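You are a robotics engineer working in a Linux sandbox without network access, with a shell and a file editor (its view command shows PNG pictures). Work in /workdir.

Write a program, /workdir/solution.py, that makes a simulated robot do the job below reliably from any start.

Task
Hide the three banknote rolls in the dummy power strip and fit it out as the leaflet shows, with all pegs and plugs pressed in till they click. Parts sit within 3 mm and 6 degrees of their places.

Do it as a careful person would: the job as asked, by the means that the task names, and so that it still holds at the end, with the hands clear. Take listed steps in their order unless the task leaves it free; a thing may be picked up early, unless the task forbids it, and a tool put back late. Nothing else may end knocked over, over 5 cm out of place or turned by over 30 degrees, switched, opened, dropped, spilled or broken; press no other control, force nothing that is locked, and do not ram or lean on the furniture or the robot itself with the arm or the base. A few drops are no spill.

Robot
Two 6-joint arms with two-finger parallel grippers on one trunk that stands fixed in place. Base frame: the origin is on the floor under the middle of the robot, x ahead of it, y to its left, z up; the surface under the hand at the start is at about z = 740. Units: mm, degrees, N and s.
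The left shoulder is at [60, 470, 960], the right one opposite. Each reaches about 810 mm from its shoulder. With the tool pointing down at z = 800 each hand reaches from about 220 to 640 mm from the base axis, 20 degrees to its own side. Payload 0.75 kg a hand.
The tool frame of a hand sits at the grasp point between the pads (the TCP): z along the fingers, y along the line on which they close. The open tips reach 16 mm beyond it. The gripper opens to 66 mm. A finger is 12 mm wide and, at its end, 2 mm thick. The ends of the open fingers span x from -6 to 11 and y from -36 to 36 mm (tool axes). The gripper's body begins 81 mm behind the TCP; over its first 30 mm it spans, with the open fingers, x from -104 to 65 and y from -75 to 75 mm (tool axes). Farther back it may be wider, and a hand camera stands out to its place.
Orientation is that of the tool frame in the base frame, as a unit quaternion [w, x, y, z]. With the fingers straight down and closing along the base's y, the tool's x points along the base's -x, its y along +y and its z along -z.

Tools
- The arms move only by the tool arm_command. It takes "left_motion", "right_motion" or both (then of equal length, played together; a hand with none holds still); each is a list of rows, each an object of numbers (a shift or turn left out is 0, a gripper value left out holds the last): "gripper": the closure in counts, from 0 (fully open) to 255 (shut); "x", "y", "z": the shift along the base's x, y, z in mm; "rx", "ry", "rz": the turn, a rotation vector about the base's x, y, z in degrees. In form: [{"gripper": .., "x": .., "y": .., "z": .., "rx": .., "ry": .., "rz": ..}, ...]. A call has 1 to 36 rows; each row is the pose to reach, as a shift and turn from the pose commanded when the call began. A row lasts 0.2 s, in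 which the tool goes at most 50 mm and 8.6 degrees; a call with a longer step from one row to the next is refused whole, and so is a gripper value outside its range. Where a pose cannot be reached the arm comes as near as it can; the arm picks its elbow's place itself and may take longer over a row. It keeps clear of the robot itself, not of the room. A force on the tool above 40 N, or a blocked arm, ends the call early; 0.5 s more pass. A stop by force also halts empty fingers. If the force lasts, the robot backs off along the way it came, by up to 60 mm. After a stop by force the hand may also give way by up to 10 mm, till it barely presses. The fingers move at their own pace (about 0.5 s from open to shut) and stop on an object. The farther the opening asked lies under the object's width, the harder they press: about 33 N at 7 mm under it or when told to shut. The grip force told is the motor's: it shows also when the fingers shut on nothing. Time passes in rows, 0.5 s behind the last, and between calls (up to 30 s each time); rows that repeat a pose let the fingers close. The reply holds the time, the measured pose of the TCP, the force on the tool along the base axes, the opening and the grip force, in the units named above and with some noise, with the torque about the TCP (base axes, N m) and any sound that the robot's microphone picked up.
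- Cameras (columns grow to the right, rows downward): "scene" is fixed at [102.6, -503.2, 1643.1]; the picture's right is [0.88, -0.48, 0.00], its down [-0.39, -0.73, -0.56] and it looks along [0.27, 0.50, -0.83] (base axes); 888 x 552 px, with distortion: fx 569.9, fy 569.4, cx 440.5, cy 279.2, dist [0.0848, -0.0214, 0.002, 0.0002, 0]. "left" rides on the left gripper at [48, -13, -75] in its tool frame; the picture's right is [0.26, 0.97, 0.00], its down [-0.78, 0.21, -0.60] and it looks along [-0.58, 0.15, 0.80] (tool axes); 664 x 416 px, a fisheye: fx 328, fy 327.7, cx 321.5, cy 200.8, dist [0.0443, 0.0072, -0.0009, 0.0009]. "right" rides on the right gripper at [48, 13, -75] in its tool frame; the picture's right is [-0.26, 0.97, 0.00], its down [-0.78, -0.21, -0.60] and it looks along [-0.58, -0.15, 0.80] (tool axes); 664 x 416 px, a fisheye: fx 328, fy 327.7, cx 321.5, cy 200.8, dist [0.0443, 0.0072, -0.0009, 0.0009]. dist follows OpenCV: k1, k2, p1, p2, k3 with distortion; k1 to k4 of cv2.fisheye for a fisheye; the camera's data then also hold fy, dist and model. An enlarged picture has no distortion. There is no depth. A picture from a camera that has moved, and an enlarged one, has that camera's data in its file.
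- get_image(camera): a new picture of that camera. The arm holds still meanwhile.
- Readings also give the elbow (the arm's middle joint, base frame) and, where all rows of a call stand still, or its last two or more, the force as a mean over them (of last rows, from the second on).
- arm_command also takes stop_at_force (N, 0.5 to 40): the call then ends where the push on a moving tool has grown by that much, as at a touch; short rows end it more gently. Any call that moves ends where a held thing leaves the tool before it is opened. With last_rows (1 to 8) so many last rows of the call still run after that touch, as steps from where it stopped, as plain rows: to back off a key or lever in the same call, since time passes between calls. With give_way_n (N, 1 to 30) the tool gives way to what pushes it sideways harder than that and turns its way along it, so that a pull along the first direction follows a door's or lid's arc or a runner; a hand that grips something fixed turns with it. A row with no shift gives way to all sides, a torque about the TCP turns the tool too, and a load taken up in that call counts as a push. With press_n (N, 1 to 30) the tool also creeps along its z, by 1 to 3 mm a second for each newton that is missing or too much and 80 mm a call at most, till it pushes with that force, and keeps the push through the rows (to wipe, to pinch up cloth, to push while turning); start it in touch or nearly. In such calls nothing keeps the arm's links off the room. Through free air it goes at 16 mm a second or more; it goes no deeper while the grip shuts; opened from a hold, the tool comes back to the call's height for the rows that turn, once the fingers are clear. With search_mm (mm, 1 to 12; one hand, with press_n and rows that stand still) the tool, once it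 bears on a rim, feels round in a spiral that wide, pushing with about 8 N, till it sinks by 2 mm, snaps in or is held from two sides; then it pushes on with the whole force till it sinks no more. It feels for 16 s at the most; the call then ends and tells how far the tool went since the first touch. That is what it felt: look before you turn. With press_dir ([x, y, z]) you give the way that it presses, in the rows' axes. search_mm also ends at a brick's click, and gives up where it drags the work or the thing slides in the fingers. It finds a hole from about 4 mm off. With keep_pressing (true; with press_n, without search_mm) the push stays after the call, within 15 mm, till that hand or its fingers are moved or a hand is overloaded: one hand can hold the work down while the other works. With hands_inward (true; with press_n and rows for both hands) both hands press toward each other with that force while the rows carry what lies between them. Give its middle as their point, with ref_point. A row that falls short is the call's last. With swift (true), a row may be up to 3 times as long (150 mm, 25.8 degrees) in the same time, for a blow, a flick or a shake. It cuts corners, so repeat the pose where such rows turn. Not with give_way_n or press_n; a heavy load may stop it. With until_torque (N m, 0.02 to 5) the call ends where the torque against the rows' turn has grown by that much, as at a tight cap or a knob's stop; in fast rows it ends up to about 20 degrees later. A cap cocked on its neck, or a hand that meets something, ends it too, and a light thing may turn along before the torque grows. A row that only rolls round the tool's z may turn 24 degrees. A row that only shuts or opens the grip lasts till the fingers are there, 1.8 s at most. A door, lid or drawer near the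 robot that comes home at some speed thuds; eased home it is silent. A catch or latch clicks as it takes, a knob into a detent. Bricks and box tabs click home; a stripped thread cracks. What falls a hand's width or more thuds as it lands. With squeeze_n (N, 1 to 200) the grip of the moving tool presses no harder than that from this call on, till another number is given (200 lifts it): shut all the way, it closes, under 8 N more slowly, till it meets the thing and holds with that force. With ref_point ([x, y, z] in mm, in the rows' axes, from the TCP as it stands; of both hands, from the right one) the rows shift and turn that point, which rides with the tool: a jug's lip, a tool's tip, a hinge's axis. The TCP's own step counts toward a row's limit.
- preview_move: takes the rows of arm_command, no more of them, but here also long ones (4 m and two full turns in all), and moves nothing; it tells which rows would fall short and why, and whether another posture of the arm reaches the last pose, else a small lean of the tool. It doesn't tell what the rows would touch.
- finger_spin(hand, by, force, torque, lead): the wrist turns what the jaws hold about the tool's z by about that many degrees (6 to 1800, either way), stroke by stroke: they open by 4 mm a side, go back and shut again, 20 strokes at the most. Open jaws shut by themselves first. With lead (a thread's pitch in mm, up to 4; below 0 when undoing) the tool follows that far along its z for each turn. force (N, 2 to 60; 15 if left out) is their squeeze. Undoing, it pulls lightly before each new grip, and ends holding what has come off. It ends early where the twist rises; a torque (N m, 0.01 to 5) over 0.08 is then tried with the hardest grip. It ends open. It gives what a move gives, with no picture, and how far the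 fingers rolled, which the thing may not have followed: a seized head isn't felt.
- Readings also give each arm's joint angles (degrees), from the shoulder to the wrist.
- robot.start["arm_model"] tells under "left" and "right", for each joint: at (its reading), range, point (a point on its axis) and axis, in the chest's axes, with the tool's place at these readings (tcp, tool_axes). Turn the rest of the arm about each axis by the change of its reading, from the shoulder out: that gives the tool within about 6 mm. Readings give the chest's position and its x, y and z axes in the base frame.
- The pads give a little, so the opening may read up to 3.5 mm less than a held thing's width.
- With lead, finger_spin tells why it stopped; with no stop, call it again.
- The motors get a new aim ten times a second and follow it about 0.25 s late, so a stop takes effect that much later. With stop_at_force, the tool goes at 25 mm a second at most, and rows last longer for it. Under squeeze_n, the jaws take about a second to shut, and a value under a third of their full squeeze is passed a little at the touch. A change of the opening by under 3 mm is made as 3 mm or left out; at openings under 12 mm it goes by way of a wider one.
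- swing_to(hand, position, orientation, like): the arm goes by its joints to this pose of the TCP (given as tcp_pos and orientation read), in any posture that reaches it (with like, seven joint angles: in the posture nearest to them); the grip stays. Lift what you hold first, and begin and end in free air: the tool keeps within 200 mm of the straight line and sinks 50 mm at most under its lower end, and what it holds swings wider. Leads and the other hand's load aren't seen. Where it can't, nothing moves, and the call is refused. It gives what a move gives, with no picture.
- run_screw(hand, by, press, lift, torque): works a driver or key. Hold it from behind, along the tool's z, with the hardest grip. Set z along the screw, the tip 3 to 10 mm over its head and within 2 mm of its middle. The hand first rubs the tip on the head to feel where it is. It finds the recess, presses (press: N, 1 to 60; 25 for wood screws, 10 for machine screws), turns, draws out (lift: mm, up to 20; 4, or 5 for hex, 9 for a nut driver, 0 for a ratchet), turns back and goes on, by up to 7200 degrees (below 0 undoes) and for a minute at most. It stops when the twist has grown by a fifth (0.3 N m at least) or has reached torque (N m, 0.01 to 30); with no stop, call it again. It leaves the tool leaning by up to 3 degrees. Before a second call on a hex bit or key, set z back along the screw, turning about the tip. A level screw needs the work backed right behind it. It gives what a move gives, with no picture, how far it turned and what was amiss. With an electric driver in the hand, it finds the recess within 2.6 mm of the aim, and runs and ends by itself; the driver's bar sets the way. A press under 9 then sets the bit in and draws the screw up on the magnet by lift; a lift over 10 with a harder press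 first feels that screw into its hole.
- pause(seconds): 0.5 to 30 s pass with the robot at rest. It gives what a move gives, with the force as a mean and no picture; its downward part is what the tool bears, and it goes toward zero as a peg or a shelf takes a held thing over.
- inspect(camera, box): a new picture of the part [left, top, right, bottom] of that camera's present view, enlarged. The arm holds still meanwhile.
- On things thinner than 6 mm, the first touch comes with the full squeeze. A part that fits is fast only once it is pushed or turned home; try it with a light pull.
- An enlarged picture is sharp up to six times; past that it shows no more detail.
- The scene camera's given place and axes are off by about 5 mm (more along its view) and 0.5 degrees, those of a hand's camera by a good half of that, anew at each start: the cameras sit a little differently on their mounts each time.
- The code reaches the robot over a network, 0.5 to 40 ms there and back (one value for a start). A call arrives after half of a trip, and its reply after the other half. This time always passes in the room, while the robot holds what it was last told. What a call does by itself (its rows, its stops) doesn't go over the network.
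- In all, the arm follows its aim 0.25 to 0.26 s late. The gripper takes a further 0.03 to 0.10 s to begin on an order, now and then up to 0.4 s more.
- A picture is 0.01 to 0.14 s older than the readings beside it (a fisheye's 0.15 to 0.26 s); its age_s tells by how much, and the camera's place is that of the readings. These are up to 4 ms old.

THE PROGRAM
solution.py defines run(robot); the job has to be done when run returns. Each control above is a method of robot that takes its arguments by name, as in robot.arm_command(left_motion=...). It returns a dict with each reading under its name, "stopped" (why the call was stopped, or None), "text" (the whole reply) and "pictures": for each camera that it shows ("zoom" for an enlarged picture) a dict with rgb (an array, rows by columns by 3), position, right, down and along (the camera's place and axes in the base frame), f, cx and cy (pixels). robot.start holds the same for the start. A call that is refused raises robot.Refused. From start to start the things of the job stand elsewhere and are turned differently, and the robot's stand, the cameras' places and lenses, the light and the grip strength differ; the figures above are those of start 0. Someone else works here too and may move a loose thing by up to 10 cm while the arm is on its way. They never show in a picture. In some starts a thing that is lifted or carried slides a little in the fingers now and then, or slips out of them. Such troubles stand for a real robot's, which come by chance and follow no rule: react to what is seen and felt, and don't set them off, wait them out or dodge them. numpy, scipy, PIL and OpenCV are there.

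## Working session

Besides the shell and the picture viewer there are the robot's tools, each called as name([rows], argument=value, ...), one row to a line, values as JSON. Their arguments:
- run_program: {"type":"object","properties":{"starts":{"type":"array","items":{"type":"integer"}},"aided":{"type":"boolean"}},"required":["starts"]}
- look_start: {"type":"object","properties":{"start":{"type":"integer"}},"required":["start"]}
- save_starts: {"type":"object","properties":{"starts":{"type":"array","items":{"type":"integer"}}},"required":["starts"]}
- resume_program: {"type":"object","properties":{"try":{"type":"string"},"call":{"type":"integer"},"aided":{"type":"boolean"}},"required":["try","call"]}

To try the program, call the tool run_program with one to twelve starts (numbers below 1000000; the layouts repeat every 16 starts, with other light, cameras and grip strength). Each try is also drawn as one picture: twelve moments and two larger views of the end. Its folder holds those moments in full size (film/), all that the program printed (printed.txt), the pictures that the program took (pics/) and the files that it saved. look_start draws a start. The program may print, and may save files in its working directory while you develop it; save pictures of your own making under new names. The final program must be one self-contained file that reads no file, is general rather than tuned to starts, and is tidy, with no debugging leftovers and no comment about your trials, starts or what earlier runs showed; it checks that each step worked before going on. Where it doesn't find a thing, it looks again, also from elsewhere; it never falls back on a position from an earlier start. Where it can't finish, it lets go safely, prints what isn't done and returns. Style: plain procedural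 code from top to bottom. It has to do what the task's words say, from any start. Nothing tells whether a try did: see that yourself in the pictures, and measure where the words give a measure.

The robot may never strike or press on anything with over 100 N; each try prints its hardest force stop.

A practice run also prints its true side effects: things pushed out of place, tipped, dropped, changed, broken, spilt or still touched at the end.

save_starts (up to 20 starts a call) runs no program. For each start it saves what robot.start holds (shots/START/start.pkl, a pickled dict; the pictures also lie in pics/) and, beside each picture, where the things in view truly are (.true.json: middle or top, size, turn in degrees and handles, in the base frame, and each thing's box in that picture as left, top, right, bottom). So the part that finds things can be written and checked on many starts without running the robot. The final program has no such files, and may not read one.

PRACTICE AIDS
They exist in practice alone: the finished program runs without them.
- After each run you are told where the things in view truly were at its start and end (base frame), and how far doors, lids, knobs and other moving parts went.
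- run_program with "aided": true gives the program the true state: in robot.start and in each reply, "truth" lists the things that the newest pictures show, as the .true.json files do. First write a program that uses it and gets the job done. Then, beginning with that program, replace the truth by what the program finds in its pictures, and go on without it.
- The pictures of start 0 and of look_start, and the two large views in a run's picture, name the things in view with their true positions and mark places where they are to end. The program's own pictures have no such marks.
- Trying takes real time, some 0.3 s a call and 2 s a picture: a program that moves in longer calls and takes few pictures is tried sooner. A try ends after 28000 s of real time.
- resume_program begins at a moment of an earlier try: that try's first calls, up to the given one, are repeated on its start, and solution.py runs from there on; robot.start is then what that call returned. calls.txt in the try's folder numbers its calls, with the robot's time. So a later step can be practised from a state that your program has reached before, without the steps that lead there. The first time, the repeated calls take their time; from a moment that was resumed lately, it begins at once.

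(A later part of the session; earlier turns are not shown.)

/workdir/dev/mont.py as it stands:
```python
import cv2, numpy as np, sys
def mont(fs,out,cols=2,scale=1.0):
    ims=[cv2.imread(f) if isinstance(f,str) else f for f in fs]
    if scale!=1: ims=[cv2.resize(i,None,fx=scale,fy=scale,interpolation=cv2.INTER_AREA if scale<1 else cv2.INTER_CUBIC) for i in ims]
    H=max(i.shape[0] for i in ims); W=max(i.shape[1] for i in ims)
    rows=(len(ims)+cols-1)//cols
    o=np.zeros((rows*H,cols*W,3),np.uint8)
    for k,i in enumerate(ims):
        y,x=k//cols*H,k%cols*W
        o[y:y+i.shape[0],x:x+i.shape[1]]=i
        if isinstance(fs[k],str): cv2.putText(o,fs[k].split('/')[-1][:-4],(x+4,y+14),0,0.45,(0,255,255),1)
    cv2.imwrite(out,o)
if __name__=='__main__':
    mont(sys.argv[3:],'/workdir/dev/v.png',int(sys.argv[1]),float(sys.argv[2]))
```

View /workdir/dev/v.png

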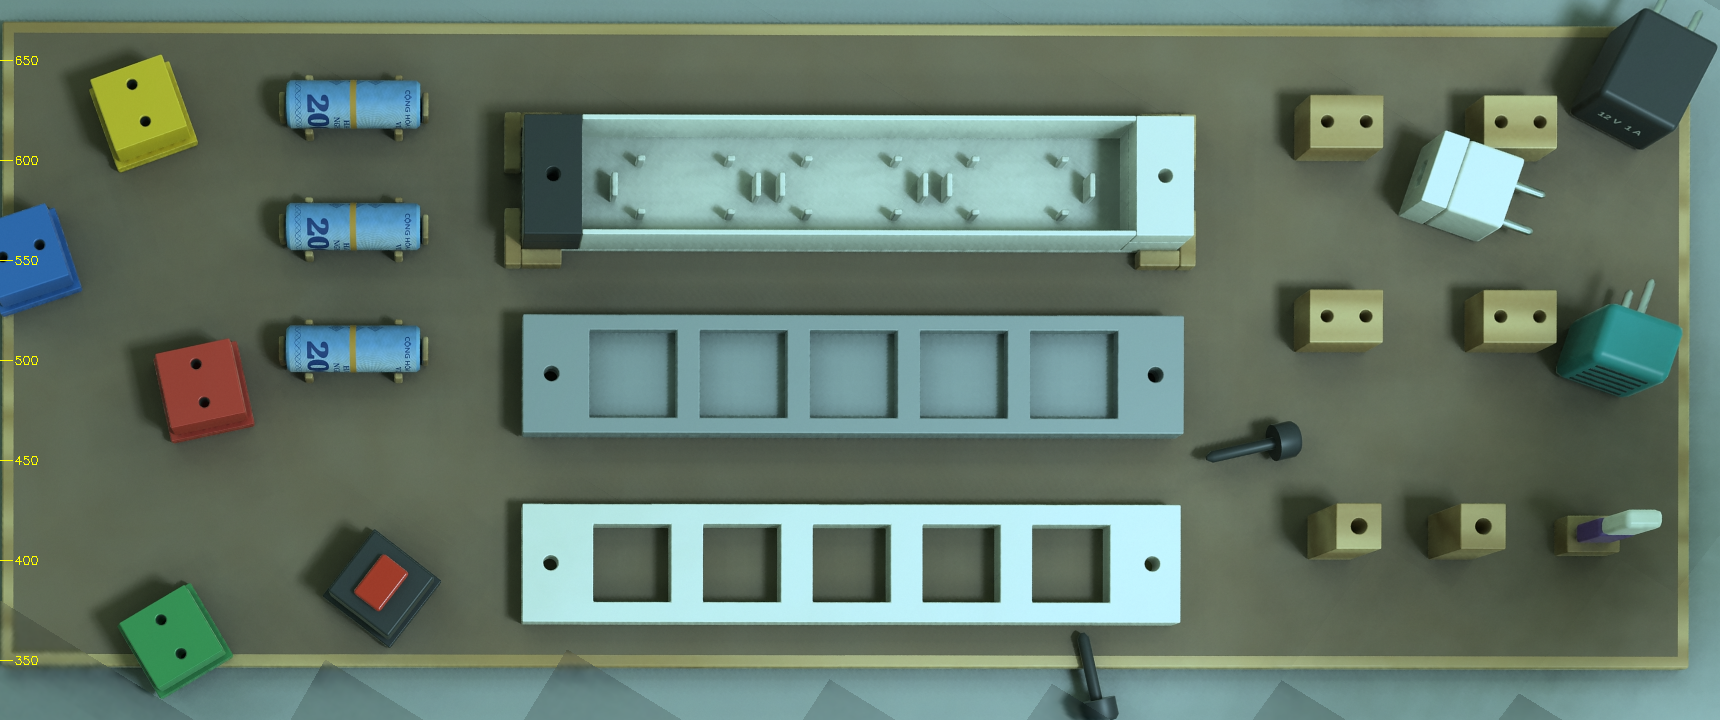

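```bash
cd /workdir; mkdir -p src; cat > src/a_geometry.py <<'EOF'
import cv2
import numpy as np
from scipy.spatial.transform import Rotation

# ---------------------------------------------------------------- frames

EX, EY, EZ = np.eye(3)


def frame(rot=np.eye(3), pos=(0, 0, 0)):
    pose = np.eye(4)
    pose[:3, :3] = rot
    pose[:3, 3] = pos
    return pose


def shift(*pos):
    return frame(pos=np.hstack(pos))


def turn(axis, degrees):
    return frame(Rotation.from_rotvec(np.radians(degrees) * np.asarray(axis, float)).as_matrix())


def inverse(pose):
    rot = pose[:3, :3].T
    return frame(rot, -rot @ pose[:3, 3])


def apply(pose, points):
    return np.asarray(points, float) @ pose[:3, :3].T + pose[:3, 3]


def unit(vectors):
    return vectors / np.maximum(np.linalg.norm(vectors, axis=-1, keepdims=True), 1e-9)


def nudged(pose, step):
    """The pose shifted by step[:3] (mm) and turned about its origin by step[3:] (degrees)."""
    rot = Rotation.from_rotvec(step[3:], degrees=True).as_matrix()
    return frame(rot @ pose[:3, :3], pose[:3, 3] + step[:3])


def step_between(start, end):
    rot = Rotation.from_matrix(end[:3, :3] @ start[:3, :3].T)
    return np.r_[end[:3, 3] - start[:3, 3], rot.as_rotvec(degrees=True)]


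def distance(a, b):
    """How far two poses are apart, in mm and in degrees."""
    step = step_between(a, b)
    return np.linalg.norm(step[:3]), np.linalg.norm(step[3:])


# ---------------------------------------------------------------- shapes
# A shape has solids (boxes and upright cylinders), which hide and collide, and
# samples of its edges, of its turned outlines and of its coloured faces.

COLOURS = ['none', 'board', 'wood', 'white', 'grey', 'black', 'red', 'yellow', 'green', 'blue',
           'note', 'pink', 'teal', 'purple', 'steel', 'table']


def new_shape():
    return {'solids': [], 'edges': [], 'outlines': [], 'faces': []}


def spread(length, pitch):
    count = max(1, int(length / pitch + 0.4321))
    return (np.arange(count) + 0.5) / count


def add_edge(shape, start, end, normal_a, normal_b, colour, radius=0.0, pitch=2.5):
    start, end = np.array(start, float), np.array(end, float)
    for t in spread(np.linalg.norm(end - start), pitch):
        shape['edges'].append(np.r_[start + t * (end - start), unit(end - start), normal_a, normal_b,
                                    radius, COLOURS.index(colour)])


def add_solid(shape, low, high, is_round=False):
    low, high = np.array(low, float), np.array(high, float)
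    shape['solids'].append(np.r_[(low + high) / 2, (high - low) / 2, is_round])


def add_patch(shape, low, high, normal, colour, pitch=4.0):
    low, high = np.array(low, float), np.array(high, float)
    grid = np.meshgrid(*[a + (b - a) * spread(b - a, pitch) for a, b in zip(low, high)])
    for point in np.stack(grid, -1).reshape(-1, 3):
        shape['faces'].append(np.r_[point, normal, COLOURS.index(colour)])


def add_box(shape, low, high, colour, radius=0.0, pitch=2.5, solid=True, without=()):
    """A box with rounded edges; `without` lists the z sides (-1, 1) whose edges do not show."""
    low, high = np.array(low, float), np.array(high, float)
    middle, half, axes = (low + high) / 2, (high - low) / 2 - radius, np.eye(3)
    if solid:
        add_solid(shape, low + 0.3 * radius, high - 0.3 * radius)
    for along in range(3):
        for sign_a in (-1, 1):
            for sign_b in (-1, 1):
                a, b = sign_a * axes[(along + 1) % 3], sign_b * axes[(along + 2) % 3]
                if a[2] + b[2] not in without:
                    centre, reach = middle + (a + b) * half, axes[along] * half
                    add_edge(shape, centre - reach, centre + reach, a, b, colour, radius, pitch)
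            normal = sign_a * axes[along]
            if solid and normal[2] not in without:
                centre, reach = middle + normal * (half + radius), (1 - axes[along]) * half
                add_patch(shape, centre - reach, centre + reach, normal, colour, 2 * pitch)


def add_opening(shape, x, y, half_x, half_y, z, colour, up=1, pitch=3.0):
    """The rim of a rectangular pocket in a level face."""
    for side in (-1, 1):
        add_edge(shape, (x + side * half_x, y - half_y, z), (x + side * half_x, y + half_y, z),
                 up * EZ, -side * EX, colour, 0, pitch)
        add_edge(shape, (x - half_x, y + side * half_y, z), (x + half_x, y + side * half_y, z),
                 up * EZ, -side * EY, colour, 0, pitch)


def add_ring(shape, x, y, z, radius, colour, up=1, outward=0, pitch=2.0):
    """A level circle: a hole's rim (outward 0), a cylinder's rim, or a band on one (up 0)."""
    for angle in 2 * np.pi * spread(2 * np.pi * radius, pitch):
        radial = np.array([np.cos(angle), np.sin(angle), 0])
        normal_a = up * EZ if up else radial
        shape['edges'].append(np.r_[np.array([x, y, z]) + radius * radial, np.cross(EZ, radial), normal_a,
                                    radial if outward else normal_a, 0, COLOURS.index(colour)])


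def add_turned(shape, x, y, profile, colour, pitch=2.0):
    """A surface of revolution about an upright axis, from (z, radius) pairs going upward."""
    for (z0, r0), (z1, r1) in zip(profile, profile[1:]):
        length = np.hypot(z1 - z0, r1 - r0)
        out, up = (z1 - z0) / length, (r0 - r1) / length
        add_solid(shape, (x - min(r0, r1), y - min(r0, r1), z0), (x + min(r0, r1), y + min(r0, r1), z1), True)
        for t in spread(length, pitch):
            shape['outlines'].append([x, y, z0 + t * (z1 - z0), r0 + t * (r1 - r0), out, up, COLOURS.index(colour)])
        for t in spread(length, 2 * pitch):
            radius = r0 + t * (r1 - r0)
            for angle in 2 * np.pi * spread(max(2 * np.pi * radius, 16 * pitch), 2 * pitch):
                c, s = np.cos(angle), np.sin(angle)
                shape['faces'].append([x + radius * c, y + radius * s, z0 + t * (z1 - z0),
                                       out * c, out * s, up, COLOURS.index(colour)])


def finished(shape):
    widths = {'solids': 7, 'edges': 14, 'outlines': 7, 'faces': 7}
    return {key: np.array(shape[key], float).reshape(-1, width) for key, width in widths.items()}
EOF
cat > src/c_vision.py <<'EOF'
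# ---------------------------------------------------------------- cameras


def new_view(picture):
    axes = np.array([picture['right'], picture['down'], picture['along']], float).T
    u, _, vt = np.linalg.svd(axes)
    rgb = np.asarray(picture['rgb'])
    return {'pose': frame(u @ vt, picture['position']), 'rgb': rgb,
            'log': np.log(rgb.astype(np.float32) + 16),
            'focal': np.array([picture['f'], picture.get('fy', picture['f'])], float),
            'centre': np.array([picture['cx'], picture['cy']], float),
            'model': picture.get('model'), 'dist': picture.get('dist')}


def distorted(view, xy):
    r2 = np.sum(xy ** 2, -1, keepdims=True)
    k = view['dist']
    if view['model'] == 'fisheye':
        r = np.sqrt(r2) + 1e-9
        t = np.arctan(r)
        return xy / r * t * (1 + k[0] * t ** 2 + k[1] * t ** 4 + k[2] * t ** 6 + k[3] * t ** 8)
    if view['model'] == 'radial':
        r2 = np.minimum(r2, 2.0)
        tangential = 2 * xy[..., :1] * xy[..., 1:] * [k[2], k[3]] + (r2 + 2 * xy ** 2) * [k[3], k[2]]
        return xy * (1 + k[0] * r2 + k[1] * r2 ** 2 + k[4] * r2 ** 3) + tangential
    return xy


def project(view, points):
    local = apply(inverse(view['pose']), points)
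    return distorted(view, local[..., :2] / np.maximum(local[..., 2:], 1.0)) * view['focal'] + view['centre']


def rays(view, pixels):
    target = (np.asarray(pixels, float) - view['centre']) / view['focal']
    xy = target.copy()
    for _ in range(40):
        xy += target - distorted(view, xy)
    return unit(np.c_[xy, np.ones(len(xy))]) @ view['pose'][:3, :3].T


def in_picture(view, pixels, margin=3):
    height, width = view['rgb'].shape[:2]
    return np.all((pixels > margin) & (pixels < np.array([width, height]) - 1 - margin), -1)


def sample(image, pixels):
    flat = np.asarray(pixels, np.float32).reshape(-1, 2)
    padded = np.resize(flat, (len(flat) // 512 + 1, 512, 2))
    values = cv2.remap(image, padded, None, cv2.INTER_LINEAR, borderMode=cv2.BORDER_REPLICATE)
    return values.reshape((-1,) + image.shape[2:])[:len(flat)].reshape(pixels.shape[:-1] + image.shape[2:])


def hidden(points, eye, bodies):
    """Which points have a solid of the (shape, pose) pairs between them and the eye."""
    blocked = np.zeros(len(points), bool)
    for shape, pose in bodies:
        solids = shape['solids']
        start, end = apply(inverse(pose), points), apply(inverse(pose), eye)
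        way = end - start
        way[np.abs(way) < 1e-6] = 1e-6
        low, high = (solids[:, :3] - solids[:, 3:6]).min(0), (solids[:, :3] + solids[:, 3:6]).max(0)
        a, b = (low - start) / way, (high - start) / way
        near = np.flatnonzero(~blocked & (np.minimum(a, b).max(1).clip(0) < np.maximum(a, b).min(1).clip(None, 1)))
        start, way = start[near, None] - solids[:, :3], way[near, None]
        a, b = (-solids[:, 3:6] - start) / way, (solids[:, 3:6] - start) / way
        enter, leave = np.minimum(a, b).max(2).clip(0), np.maximum(a, b).min(2).clip(None, 1)
        speed2 = np.sum(way[..., :2] ** 2, -1)
        closest = np.clip(-np.sum(start[..., :2] * way[..., :2], -1) / speed2, enter, np.maximum(enter, leave))
        radial = np.linalg.norm(start[..., :2] + closest[..., None] * way[..., :2], axis=-1)
        blocked[near] = np.any((enter < leave) & ((solids[:, 6] == 0) | (radial < solids[:, 3])), 1)
    return blocked


def contour(shape, eye):
    """Edge samples as seen from the eye (shape's frame): points, normals, colours, outline flags, facing flags."""
    edges = shape['edges']
    sight = unit(eye - edges[:, :3])
    face_a, face_b = np.sum(edges[:, 6:9] * sight, 1), np.sum(edges[:, 9:12] * sight, 1)
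    bisector = unit(edges[:, 6:9] + edges[:, 9:12])
    normal = np.cross(edges[:, 3:6], sight)
    clear = np.linalg.norm(normal, axis=1) > 0.25
    normal = unit(normal) * np.where(np.sum(normal * bisector, 1) < 0, -1, 1)[:, None]
    outline = np.minimum(face_a, face_b) <= 0
    facing = clear & np.where(outline, np.maximum(face_a, face_b) > 0.03,
                              (np.minimum(face_a, face_b) > 0.15) & (edges[:, 12] < 1.6))
    points = edges[:, :3] + edges[:, 12:13] * np.where(outline[:, None], normal, bisector)
    found = [(points, normal, edges[:, 13], outline, facing)]
    turned = shape['outlines']
    sight = eye - turned[:, :3]
    cosine = (turned[:, 3] - turned[:, 5] * sight[:, 2] / turned[:, 4]) / (np.hypot(sight[:, 0], sight[:, 1]) + 1e-6)
    for side in (-1, 1):
        angle = np.arctan2(sight[:, 1], sight[:, 0]) + side * np.arccos(cosine.clip(-1, 1))
        radial = np.c_[np.cos(angle), np.sin(angle), 0 * angle]
        found.append((turned[:, :3] + turned[:, 3:4] * radial, turned[:, 4:5] * radial + turned[:, 5:6] * EZ,
                      turned[:, 6], np.ones(len(turned), bool), np.abs(cosine) < 0.98))
    return [np.concatenate(column) for column in zip(*found)]


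def visible_edges(view, shape, pose, others):
    eye = view['pose'][:3, 3]
    points, normals, colours, outline, facing = contour(shape, apply(inverse(pose), eye))
    points, normals = apply(pose, points), normals @ pose[:3, :3].T
    keep = np.flatnonzero(facing & in_picture(view, project(view, points))
                          & (unit(points - eye) @ view['pose'][:3, 2] > 0.3))
    lifted = points[keep] + 0.5 * normals[keep] * outline[keep, None] + 1.0 * unit(eye - points[keep])
    keep = keep[~hidden(lifted, eye, [(shape, pose)] + others)]
    return {'index': keep, 'points': points[keep], 'normals': normals[keep],
            'colours': colours[keep].astype(int), 'outline': outline[keep]}


def find_edges(view, edges, reach):
    """For each edge sample, the offset (pixels, along its normal) of the best step in the picture."""
    pixels = project(view, edges['points'])
    across = project(view, edges['points'] + 0.1 * edges['normals']) - pixels
    across = unit(across)
    along = across[:, ::-1] * [1, -1]
    stride = max(0.7, reach / 10)
    offsets = stride * np.arange(-int(reach / stride) - 3, int(reach / stride) + 4)
    grid = pixels[:, None] + offsets[:, None] * across[:, None]
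    profile = sum(sample(view['log'], grid + t * along[:, None]) for t in (-2, -1, 0, 1, 2)) / 5
    strength = np.linalg.norm(profile[:, 3:] + profile[:, 2:-1] - profile[:, 1:-2] - profile[:, :-3], axis=2) / 2
    offsets = (offsets[1:-2] + offsets[2:-1]) / 2
    inner = strength[:, 1:-1]
    peaks = (inner >= strength[:, :-2]) & (inner > strength[:, 2:])
    merit = peaks * np.tanh(inner / 0.4) * np.exp(-(offsets[1:-1] / reach) ** 2)
    best, rows = np.argmax(merit, 1) + 1, np.arange(len(pixels))
    before, peak, after = (strength[rows, best + d] for d in (-1, 0, 1))
    offset = offsets[best] + stride * np.clip(0.5 * (before - after) / np.minimum(before - 2 * peak + after, -1e-6), -1, 1)
    weight = np.clip((peak - 0.04) / 0.2, 0, 1) * (merit[rows, best - 1] > 0)
    return pixels, across, offset, weight
EOF
cat > dev/lib.py <<'EOF'
import pickle,sys,glob,json,time
for _f in ['a_geometry','c_vision']:
    exec(compile(open(f'/workdir/src/{_f}.py').read(),f'/workdir/src/{_f}.py','exec'))
np.set_printoptions(suppress=True,precision=2,linewidth=200)
def load(run):
    return pickle.load(open(f'/workdir/runs/{run}/log.pkl','rb'))
def draw(view,bodies,others=[],scale=1):
    im=view['rgb'][...,::-1].copy()
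    if scale!=1: im=cv2.resize(im,None,fx=scale,fy=scale,interpolation=cv2.INTER_CUBIC)
    for i,(s,p) in enumerate(bodies):
        e=visible_edges(view,s,p,bodies[:i]+bodies[i+1:]+others)
        for u,o in zip((project(view,e['points'])+.5)*scale-.5,e['outline']):
            cv2.circle(im,(int(u[0]*16),int(u[1]*16)),16,(255,0,255) if o else (0,255,255),-1,cv2.LINE_AA,4)
    return im
from mont import mont
EOF
cat > dev/params.py <<'EOF'
from lib import *
P0=dict(bx0=-235,bx1=85,by=420,rim=5,bz=8, base_w=29,base_l=162,base_h=30,wall=2,endb=133,hole=149,hr=3.8,
 hx0=28,hx1=-67,hy0=-240,hy1=-325,hw=13,hl=19,hh=20,pin=9.5,hhr=3.2, px=-173,py0=-240,py1=-300,pw=11,ph=35,phr=4,
 uy=-368,uw=8,ul=14,uh=12, deck_x=-95,frame_x=-187,
 d_w=29,d_l=162,d_z0=6,d_h=16,d_pk=22,pitch=54,d_hr=3.8,d_floor=10, f_w=29,f_l=162,f_h=12,f_win=19.3,f_hr=3.8,
 i_f=21,i_fh=5.5,i_b=18.5,i_h=24,i_hr=2.7,i_pin=9.5, s_h=24,s_rx=7.5,s_ry=11,s_top=28,
 peg_r=3.3,peg_R=9,peg_hh=10,peg_l=45,peg_tip=3,peg_rt=1.3,
 pin_r=2,pin_l=19,pin_y=9.5,
 c_x=13,c_y=18,c_h=42,c_split=30,c_sx=2.7,c_sy=6.5, a_x=16,a_y=21,a_h=48,a_r=2.5, m_x=20,m_y=20,m_h=30,m_r=3,
 n_R=20,n_h=16,n_R2=19,n_c=23, u_x=4,u_y=8,u_m=20,u_h=42,u_r1=1,u_r2=2.5,u_x2=4,u_y2=8,
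 r_R=11,r_l=32.5)
def board(P):
    s=new_shape(); g=type('G',(),P)
    add_box(s,(g.bx0,-g.by,-g.bz),(g.bx1,g.by,0),'wood',0,8)
    add_opening(s,(g.bx0+g.bx1)/2,0,(g.bx1-g.bx0)/2-g.rim,g.by-g.rim,0,'wood',pitch=8)
    add_box(s,(-g.base_w,-g.base_l,0),(g.base_w,g.base_l,g.base_h),'white',0,5,solid=False)
    add_opening(s,0,0,g.base_w-g.wall,g.endb,g.base_h,'white',pitch=5)
    for k in (-1,1):
        add_solid(s,(k*28-1,-162,0),(k*28+1,162,g.base_h)); add_solid(s,(-29,k*147.5-14.5,0),(29,k*147.5+14.5,g.base_h))
        add_ring(s,0,k*g.hole,g.base_h,g.hr,'none')
    for x in (g.hx0,g.hx1):
        for y in (g.hy0,g.hy1):
            add_box(s,(x-g.hw,y-g.hl,0),(x+g.hw,y+g.hl,g.hh),'wood')
            for k in (-1,1): add_ring(s,x,y+k*g.pin,g.hh,g.hhr,'none')
    for y in (g.py0,g.py1):
        add_box(s,(g.px-g.pw,y-g.pw,0),(g.px+g.pw,y+g.pw,g.ph),'wood'); add_ring(s,g.px,y,g.ph,g.phr,'none')
    add_box(s,(g.px-g.uw,g.uy-g.ul,0),(g.px+g.uw,g.uy+g.ul,g.uh),'wood')
    T=np.array([g.px,g.uy,g.uh])
    add_box(s,T+(-g.u_x,-g.u_y,0),T+(g.u_x,g.u_y,g.u_m),'purple',g.u_r1)
    add_box(s,T+(-g.u_x2,-g.u_y2,g.u_m),T+(g.u_x2,g.u_y2,g.u_h),'white',g.u_r2)
    return finished(s)
def deck(P):
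    s=new_shape(); g=type('G',(),P)
    add_box(s,(-g.d_w,-g.d_l,g.d_z0),(g.d_w,g.d_l,g.d_h),'grey',0,5)
    for k in range(-2,3): add_opening(s,0,k*g.pitch,g.d_pk,g.d_pk,g.d_h,'grey')
    for k in (-1,1): add_ring(s,0,k*g.hole,g.d_h,g.d_hr,'none')
    return finished(s)
def face(P):
    s=new_shape(); g=type('G',(),P)
    add_box(s,(-g.f_w,-g.f_l,0),(g.f_w,g.f_l,g.f_h),'white',0,5)
    for k in range(-2,3): add_opening(s,0,k*g.pitch,g.f_win,g.f_win,g.f_h,'white')
    for k in (-1,1): add_ring(s,0,k*g.hole,g.f_h,g.f_hr,'none')
    return finished(s)
def insert(P,sw=False):
    s=new_shape(); g=type('G',(),P); h=g.s_h if sw else g.i_h
    add_box(s,(-g.i_f,-g.i_f,0),(g.i_f,g.i_f,g.i_fh),'red',0.5)
    add_box(s,(-g.i_b,-g.i_b,g.i_fh),(g.i_b,g.i_b,h),'red',0.3,without=(-1,))
    if sw: add_box(s,(-g.s_ry,-g.s_rx,h-1),(g.s_ry,g.s_rx,g.s_top),'red',1,without=(-1,))
    else:
        for k in (-1,1): add_ring(s,0,k*g.i_pin,h,g.i_hr,'none')
    return finished(s)
def pins(s,g):
    for k in (-1,1): add_turned(s,0,k*g.pin_y,[(-g.pin_l,0.8),(-g.pin_l+2,g.pin_r),(0,g.pin_r)],'steel')
def part(P,name):
    s=new_shape(); g=type('G',(),P)
    if name=='locking peg':
        L=g.peg_l-g.peg_hh
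        add_turned(s,0,0,[(-L,g.peg_rt),(-L+g.peg_tip,g.peg_r),(0,g.peg_r)],'black'); add_turned(s,0,0,[(0,g.peg_R),(g.peg_hh,g.peg_R)],'black')
        add_ring(s,0,0,0,g.peg_R,'black',-1,1); add_ring(s,0,0,g.peg_hh,g.peg_R,'black',1,1); add_ring(s,0,0,-L,g.peg_rt,'black',-1,1)
    elif name=='phone charger':
        pins(s,g); add_box(s,(-g.c_x,-g.c_y,0),(g.c_x,g.c_y,g.c_h),'white',0.5); add_opening(s,0,0,g.c_sx,g.c_sy,g.c_h,'white',pitch=2)
    elif name=='mains adaptor':
        pins(s,g); add_box(s,(-g.a_x,-g.a_y,0),(g.a_x,g.a_y,g.a_h),'black',g.a_r)
    elif name=='mosquito repeller':
        pins(s,g); add_box(s,(-g.m_x,-g.m_y,0),(g.m_x,g.m_y,g.m_h),'teal',g.m_r)
    elif name=='night light':
        pins(s,g); add_turned(s,0,0,[(0,g.n_R),(g.n_h,g.n_R)],'pink'); add_ring(s,0,0,0,g.n_R,'pink',-1,1); add_ring(s,0,0,g.n_h,g.n_R,'pink',1,1)
        add_turned(s,0,0,[(g.n_h,g.n_R2)]+[(g.n_c+g.n_R2*np.sin(a),g.n_R2*np.cos(a)) for a in np.radians(np.arange(0,86,12))],'white')
    elif name=='blue banknote roll':
        add_turned(s,0,0,[(-g.r_l,g.r_R),(g.r_l,g.r_R)],'note')
        for k in (-1,1): add_ring(s,0,0,k*g.r_l,g.r_R-.5,'note',k,1)
    elif name=='socket deck': return deck(P)
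    elif name=='face frame': return face(P)
    elif 'insert' in name: return insert(P,'switch' in name)
    return finished(s)
EOF
cat > dev/measure1.py <<'EOF'
from params import *
runs=['004_start2','004_start7','004_start9','004_start14']
P={k:float(v) for k,v in P0.items()}
try: P.update(json.load(open('P.json')))
except: pass
data=[]
for r in runs:
    L=load(r); T=L[0][2]['truth']; dk=[t for t in T if t['name']=='socket deck'][0]['centre']
    views=[new_view(l[2]['pictures']['zoom']) for l in L if l[0]=='inspect']
    data.append(dict(views=views,deck=np.array(dk),T=T,cam=views[0]['pose'].copy()))
def bodies(P,d):
    o=d['deck'].copy(); o[2]=748
    return [(board(P),shift(o-[P['deck_x'],0,0])),(deck(P),shift(o)),(face(P),shift(o-[92,0,0]))]
def setcam(d):
    for v in d['views']: v['pose']=d['cam']
def camjac(v,X,across):
    J=np.zeros((len(X),6)); u=project(v,X); p=v['pose']
    for k in range(6):
        v['pose']=nudged(p,np.eye(6)[k]*1e-3); J[:,k]=((project(v,X)-u)*across).sum(1)*1e3
    v['pose']=p; return J
def run(names,reaches,use):
    for reach in reaches:
        n=len(names); H=np.zeros((n+6*len(data),)*2); b=np.zeros(len(H)); res=[]
        for di,d in enumerate(data):
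            B=bodies(P,d); Bp=[bodies({**P,k:P[k]+1e-3},d) for k in names]; eye=d['cam'][:3,3]
            for bi in use:
                s,p=B[bi]
                dX=[(apply(q[bi][1],contour(q[bi][0],apply(inverse(q[bi][1]),eye))[0])-apply(p,contour(s,apply(inverse(p),eye))[0])) for q in Bp]
                for v in d['views']:
                    e=visible_edges(v,s,p,B[:bi]+B[bi+1:])
                    if len(e['index'])<3: continue
                    sc=v['focal'][0]/np.linalg.norm(e['points']-eye,axis=1).mean()
                    u,ac,off,w=find_edges(v,e,max(2,reach*sc))
                    J=np.zeros((len(u),len(H)))
                    for k in range(n): J[:,k]=((project(v,e['points']+dX[k][e['index']])-u)*ac).sum(1)*1e3
                    J[:,n+6*di:n+6*di+6]=camjac(v,e['points'],ac)
                    J/=sc; off/=sc; w=w/(1+(off/(reach*.4))**2)
                    H+=J.T@(J*w[:,None]); b+=J.T@(off*w); res+=list(off[w>.3])
        x=np.linalg.solve(H+np.eye(len(H))*.05,b)
        for k,nm in enumerate(names): P[nm]+=x[k]
        for di,d in enumerate(data): d['cam']=nudged(d['cam'],x[n+6*di:n+6*di+6]); setcam(d)
    print('mad',np.median(np.abs(res)),len(res))
if __name__=='__main__':
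    # coarse: search camera rotation
    for d in data:
        B=bodies(P,d); best=[]
        E=[(v,visible_edges(v,*B[i],[])) for v in d['views'] for i in (1,2)]
        G=[(v,e,cv2.GaussianBlur(np.linalg.norm(np.dstack([cv2.Sobel(v['log'],-1,1,0),cv2.Sobel(v['log'],-1,0,1)]),axis=2),(0,0),3)) for v,e in E if len(e['index'])>5]
        c0=d['cam']
        for a in np.arange(-1.2,1.2,.06):
            for b_ in np.arange(-1.2,1.2,.06):
                d['cam']=c0@turn(EX,a)@turn(EY,b_); setcam(d)
                best.append((sum(np.tanh(sample(g,project(v,e['points']))).sum() for v,e,g in G),a,b_))
        _,a,b_=max(best); d['cam']=c0@turn(EX,a)@turn(EY,b_); setcam(d); d['c0']=c0
    run([],[3,3,2,2,1.5,1,1],[1,2])
    run(['deck_x','bx0','bx1','by','hx0','hx1','hy0','hy1','px','py0','py1','uy','base_h','hh','ph'],[3,3,2,2,2,1.5,1.5],[0,1,2])
    names='bx0 bx1 by rim bz base_w base_l base_h wall endb hole hr hx0 hx1 hy0 hy1 hw hl hh pin hhr px py0 py1 pw ph phr uy uw ul uh deck_x d_w d_z0 d_pk pitch d_hr f_w f_win f_hr u_x u_y u_m u_h u_x2 u_y2'.split()
    run(names,[1.5,1.2,1,1,.7,.7],[0,1,2])
    print({k:round(P[k],2) for k in names})
    json.dump(P,open('P.json','w')); pickle.dump([d['cam'] for d in data],open('cams.pkl','wb'))
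    for d in data: print(step_between(d['c0'],d['cam']))
    d=data[0]; mont([draw(d['views'][i],bodies(P,d)) for i in (0,16)]+[draw(data[2]['views'][i],bodies(P,data[2])) for i in (11,18)],'v.png')
EOF
cd dev; time python3 measure1.py
```

```text
mad 0.16872235717388828 16612
mad 0.19238746524856604 36393Traceback (most recent call last):
  File "/workdir/dev/measure1.py", line 58, in <module>
    run(names,[1.5,1.2,1,1,.7,.7],[0,1,2])
    ~~~^^^^^^^^^^^^^^^^^^^^^^^^^^^^^^^^^^^
  File "/workdir/dev/measure1.py", line 28, in run
    dX=[(apply(q[bi][1],contour(q[bi][0],apply(inverse(q[bi][1]),eye))[0])-apply(p,contour(s,apply(inverse(p),eye))[0])) for q in Bp]
         ~~~~~~~~~~~~~~~~~~~~~~~~~~~~~~~~~~~~~~~~~~~~~~~~~~~~~~~~~~~~~~~~~^~~~~~~~~~~~~~~~~~~~~~~~~~~~~~~~~~~~~~~~~~~~~
ValueError: operands could not be broadcast together with shapes (2440,3) (2438,3) 

real	0m52.765s
user	0m53.192s
sys	0m0.847s
```

View /workdir/dev/v.png

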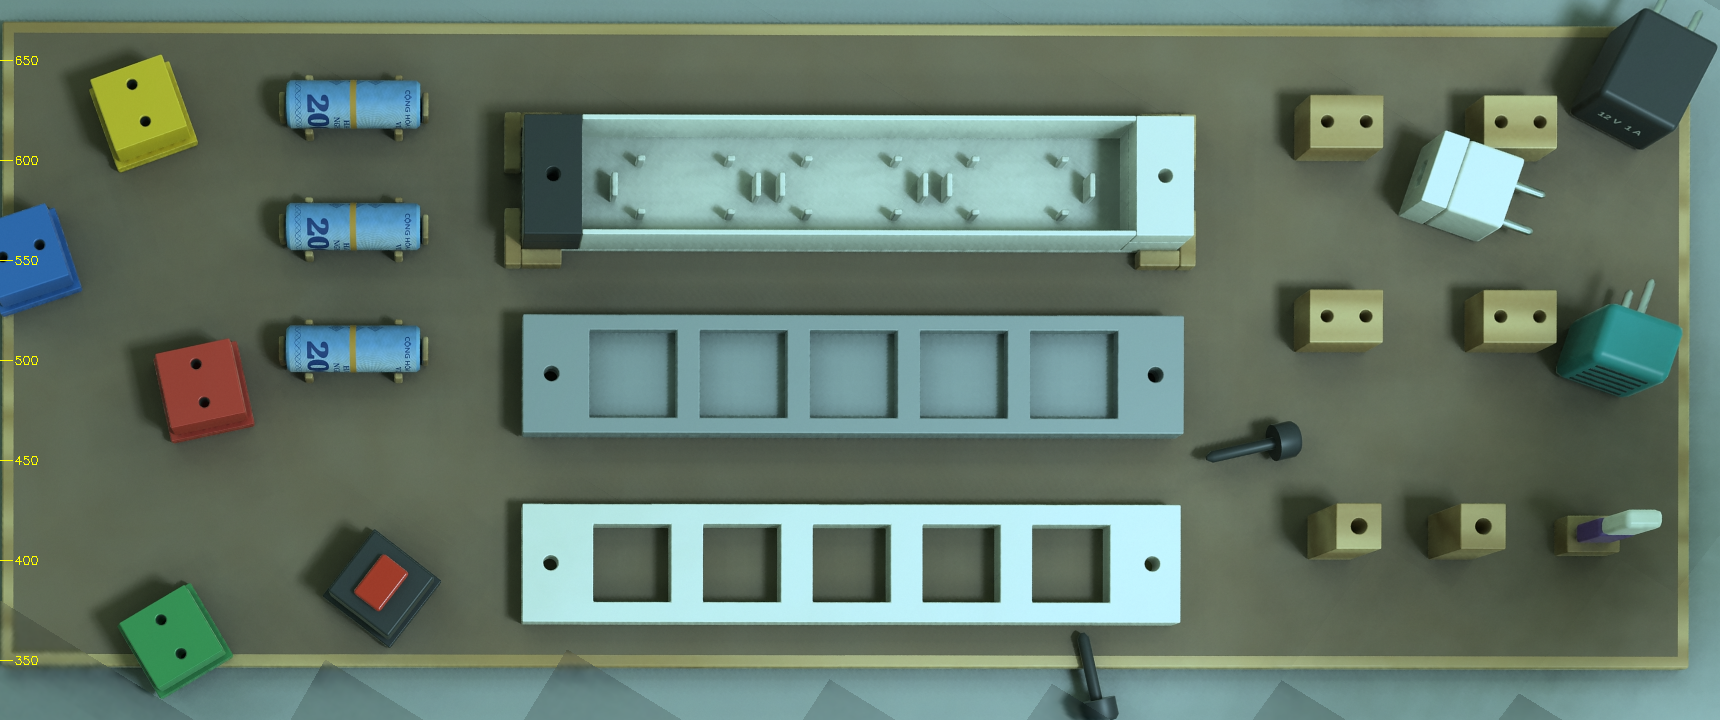

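```bash
cd /workdir/dev; python3 - <<'EOF'
s=open('measure1.py').read()
s=s.replace("B=bodies(P,d); Bp=[bodies({**P,k:P[k]+1e-3},d) for k in names]; eye","B=bodies(P,d); Bp=[bodies({**P,k:P[k]+1e-6},d) for k in names]; eye")
s=s.replace("dX[k][e['index']])-u)*ac).sum(1)*1e3","dX[k][e['index']])-u)*ac).sum(1)*1e6")
s=s.replace("mont([draw(d['views'][i],bodies(P,d)) for i in (0,16)]+[draw(data[2]['views'][i],bodies(P,data[2])) for i in (11,18)],'v.png')","mont([draw(d['views'][i],bodies(P,d)) for i in (0,16)]+[draw(data[2]['views'][i],bodies(P,data[2])) for i in (11,8)],'v.png',2,.85)")
open('measure1.py','w').write(s)
EOF
rm v.png; time python3 measure1.py
```

```text
mad 0.16872235717388828 16612
mad 0.1923874675646401 36393
mad 0.07103370883148884 36227
{'bx0': np.float64(-234.18), 'bx1': np.float64(84.12), 'by': np.float64(419.38), 'rim': np.float64(5.12), 'bz': np.float64(8.24), 'base_w': np.float64(28.88), 'base_l': np.float64(162.03), 'base_h': np.float64(29.69), 'wall': np.float64(2.3), 'endb': np.float64(134.21), 'hole': np.float64(148.11), 'hr': np.float64(3.35), 'hx0': np.float64(29.93), 'hx1': np.float64(-65.12), 'hy0': np.float64(-240.16), 'hy1': np.float64(-325.21), 'hw': np.float64(12.88), 'hl': np.float64(17.87), 'hh': np.float64(19.76), 'pin': np.float64(9.5), 'hhr': np.float64(2.95), 'px': np.float64(-170.18), 'py0': np.float64(-240.17), 'py1': np.float64(-300.19), 'pw': np.float64(10.85), 'ph': np.float64(34.99), 'phr': np.float64(3.79), 'uy': np.float64(-365.21), 'uw': np.float64(8.92), 'ul': np.float64(12.92), 'uh': np.float64(12.9), 'deck_x': np.float64(-93.19), 'd_w': np.float64(28.91), 'd_z0': np.float64(4.61), 'd_pk': np.float64(21.52), 'pitch': np.float64(54.02), 'd_hr': np.float64(3.68), 'f_w': np.float64(28.94), 'f_win': np.float64(19.14), 'f_hr':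 np.float64(3.66), 'u_x': np.float64(4.42), 'u_y': np.float64(8.43), 'u_m': np.float64(21.92), 'u_h': np.float64(46.4), 'u_x2': np.float64(4.43), 'u_y2': np.float64(8.69)}
[ 3.82  2.13 -4.77 -0.28  0.64  0.12]
[-4.6   2.23 -2.56  0.21  0.48  0.3 ]
[ 2.1  -3.    8.45 -0.24  0.46  0.34]
[ 0.65 -3.24 -6.   -0.25  0.21  0.08]
real	2m19.522s
user	2m27.569s
sys	0m0.767s
```

View /workdir/dev/v.png

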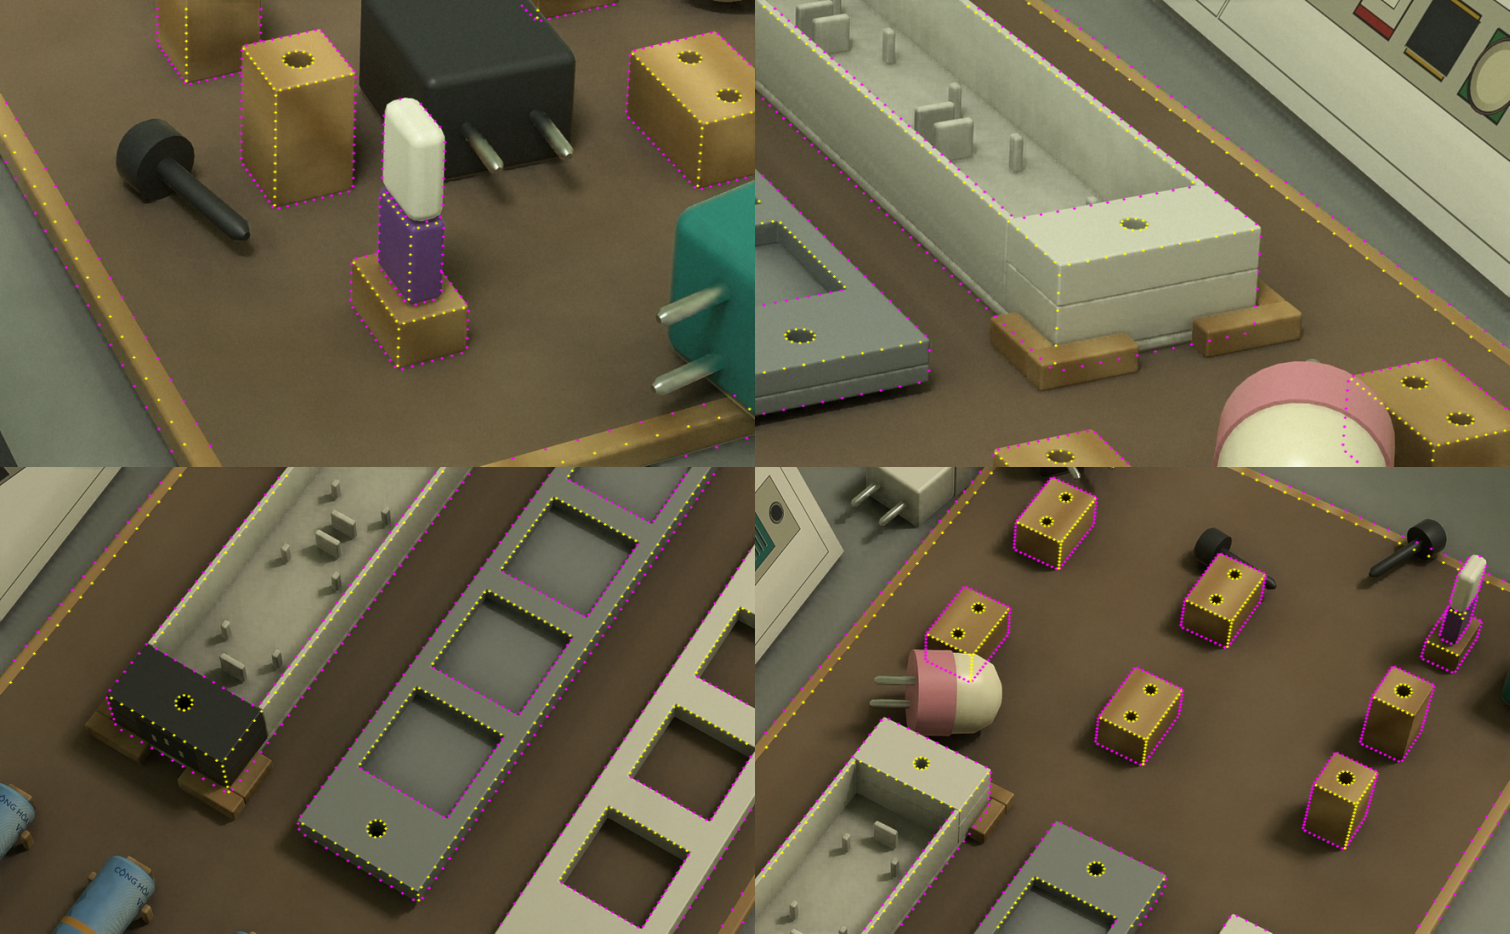

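```bash
cd /workdir/dev; cat > measure2.py <<'EOF'
from measure1 import *
for d,c in zip(data,pickle.load(open('cams.pkl','rb'))): d['cam']=c; setcam(d)
def posejac(v,X,ac,piv):
    J=np.zeros((len(X),6)); u=project(v,X)
    for k in range(6):
        dX=np.eye(3)[k] if k<3 else np.cross(np.eye(3)[k-3],X-piv)*np.pi/180
        J[:,k]=((project(v,X+dX*1e-3)-u)*ac).sum(1)*1e3
    return J
items=[]
for d in data:
    for v in d['views']: v['G']=np.tanh(cv2.GaussianBlur(np.linalg.norm(np.dstack([cv2.Sobel(v['log'],-1,1,0),cv2.Sobel(v['log'],-1,0,1)]),axis=2),(0,0),2))
    for t in d['T']:
        nm=t['name']
        if nm in('socket deck','face frame'): continue
        s=part(P,nm); c=np.array(t['centre']); so=s['solids']; mid=((so[:,:3]-so[:,3:6]).min(0)+(so[:,:3]+so[:,3:6]).max(0))/2
        v=min(d['views'],key=lambda v:np.abs((project(v,c)-[444,275])/[444,275]).max())
        if np.abs((project(v,c)-[444,275])/[444,275]).max()>.85: continue
        if t['tilt']==0: C=[turn(EZ,t['yaw']+90)]
        elif 'roll' in nm: C=[turn(EX,90)]
        else: C=[turn(EZ,y)@turn(EY,tl)@turn(EZ,r) for y in range(0,360,4) for tl in ([100] if 'peg' in nm else [90]) for r in ([0] if 'peg' in nm else range(0,180,15) if 'night' in nm else (0,90))]
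        best=[]
        for R in C:
            p=shift(c)@R@shift(-mid); e=visible_edges(v,s,p,[])
            best.append((sample(v['G'],project(v,e['points'])).mean(),len(best),p))
        items.append(dict(d=d,v=v,name=nm,pose=max(best)[2],t=t))
def run2(group,names,reaches):
    I=[i for i in items if group in i['name']]
    for reach in reaches:
        n=len(names); H=np.zeros((n+6*len(I),)*2); b=np.zeros(len(H)); res=[]
        for k,it in enumerate(I):
            v=it['v']; eye=v['pose'][:3,3]; p=it['pose']; s=part(P,it['name']); le=apply(inverse(p),eye)
            e=visible_edges(v,s,p,bodies(P,it['d'])[:1]); sc=v['focal'][0]/np.linalg.norm(p[:3,3]-eye)
            u,ac,off,w=find_edges(v,e,max(2,reach*sc)); J=np.zeros((len(u),len(H)))
            for j,nm in enumerate(names):
                dX=(contour(part({**P,nm:P[nm]+1e-6},it['name']),le)[0]-contour(s,le)[0])@p[:3,:3].T
                J[:,j]=((project(v,e['points']+dX[e['index']])-u)*ac).sum(1)*1e6
            sl=slice(n+6*k,n+6*k+6); J[:,sl]=posejac(v,e['points'],ac,p[:3,3])
            J/=sc; off/=sc; w=w/(1+(off/(reach*.4))**2); H+=J.T@(J*w[:,None]); b+=J.T@(off*w); res+=list(off[w>.3]); it['mad']=np.median(abs(off))
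            ray=unit(p[:3,3]-eye); H[sl,sl][:3,:3]+=np.outer(ray,ray)*30
        x=np.linalg.solve(H+np.eye(len(H))*.05,b)
        for j,nm in enumerate(names): P[nm]+=x[j]
        for k,it in enumerate(I): it['pose']=nudged(it['pose'],x[n+6*k:n+6*k+6])
    print(group,len(I),'mad %.2f'%np.median(np.abs(res)),{k:float(round(P[k],2)) for k in names})
ims=[]
for g,names in [('socket insert','i_f i_fh i_b i_h i_hr i_pin'),('switch','s_h s_rx s_ry s_top'),('peg','peg_r peg_R peg_hh peg_l peg_tip peg_rt'),('charger','c_x c_y c_h c_sx c_sy pin_r pin_l pin_y'),('adaptor','a_x a_y a_h a_r'),('repeller','m_x m_y m_h m_r'),('night','n_R n_h n_R2 n_c'),('roll','r_R r_l')]:
    run2(g,[],[3,2,2,1.5]); run2(g,names.split(),[2,1.5,1.5,1,1,.7,.7])
    for it in [i for i in items if g in i['name']][:3 if g!='roll' else 0]:
        im=draw(it['v'],[(part(P,it['name']),it['pose'])]); u=project(it['v'],np.array(it['t']['centre'])); sc=it['v']['focal'][0]/np.linalg.norm(it['pose'][:3,3]-it['v']['pose'][:3,3])
        ims.append(cv2.resize(cv2.getRectSubPix(im,(int(80*sc),)*2,tuple(u)),(270,270),interpolation=cv2.INTER_AREA))
json.dump(P,open('P2.json','w')); mont(ims,'v.png',6)
EOF
time python3 measure2.py
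```

```text
socket insert 15 mad 0.17 {}
socket insert 15 mad 0.07 {'i_f': 20.98, 'i_fh': 6.05, 'i_b': 18.45, 'i_h': 23.37, 'i_hr': 2.43, 'i_pin': 9.49}
switch 4 mad 0.29 {}
switch 4 mad 0.09 {'s_h': 23.0, 's_rx': 7.95, 's_ry': 11.91, 's_top': 27.1}
peg 8 mad 0.25 {}
peg 8 mad 0.09 {'peg_r': 2.88, 'peg_R': 8.78, 'peg_hh': 9.95, 'peg_l': 44.38, 'peg_tip': 2.98, 'peg_rt': 0.9}
charger 4 mad 0.22 {}
charger 4 mad 0.10 {'c_x': 12.56, 'c_y': 17.85, 'c_h': 41.73, 'c_sx': 2.76, 'c_sy': 6.36, 'pin_r': 1.99, 'pin_l': 19.51, 'pin_y': 9.47}
adaptor 4 mad 0.15 {}
adaptor 4 mad 0.08 {'a_x': 16.31, 'a_y': 21.11, 'a_h': 48.92, 'a_r': 4.13}
repeller 4 mad 0.26 {}
repeller 4 mad 0.09 {'m_x': 19.69, 'm_y': 19.69, 'm_h': 29.18, 'm_r': 4.08}
night 2 mad 0.19 {}
night 2 mad 0.10 {'n_R': 20.01, 'n_h': 18.27, 'n_R2': 19.04, 'n_c': 23.76}
roll 12 mad 0.12 {}
roll 12 mad 0.08 {'r_R': 11.11, 'r_l': 32.27}
real	1m0.212s
user	1m12.181s
sys	0m0.791s
```

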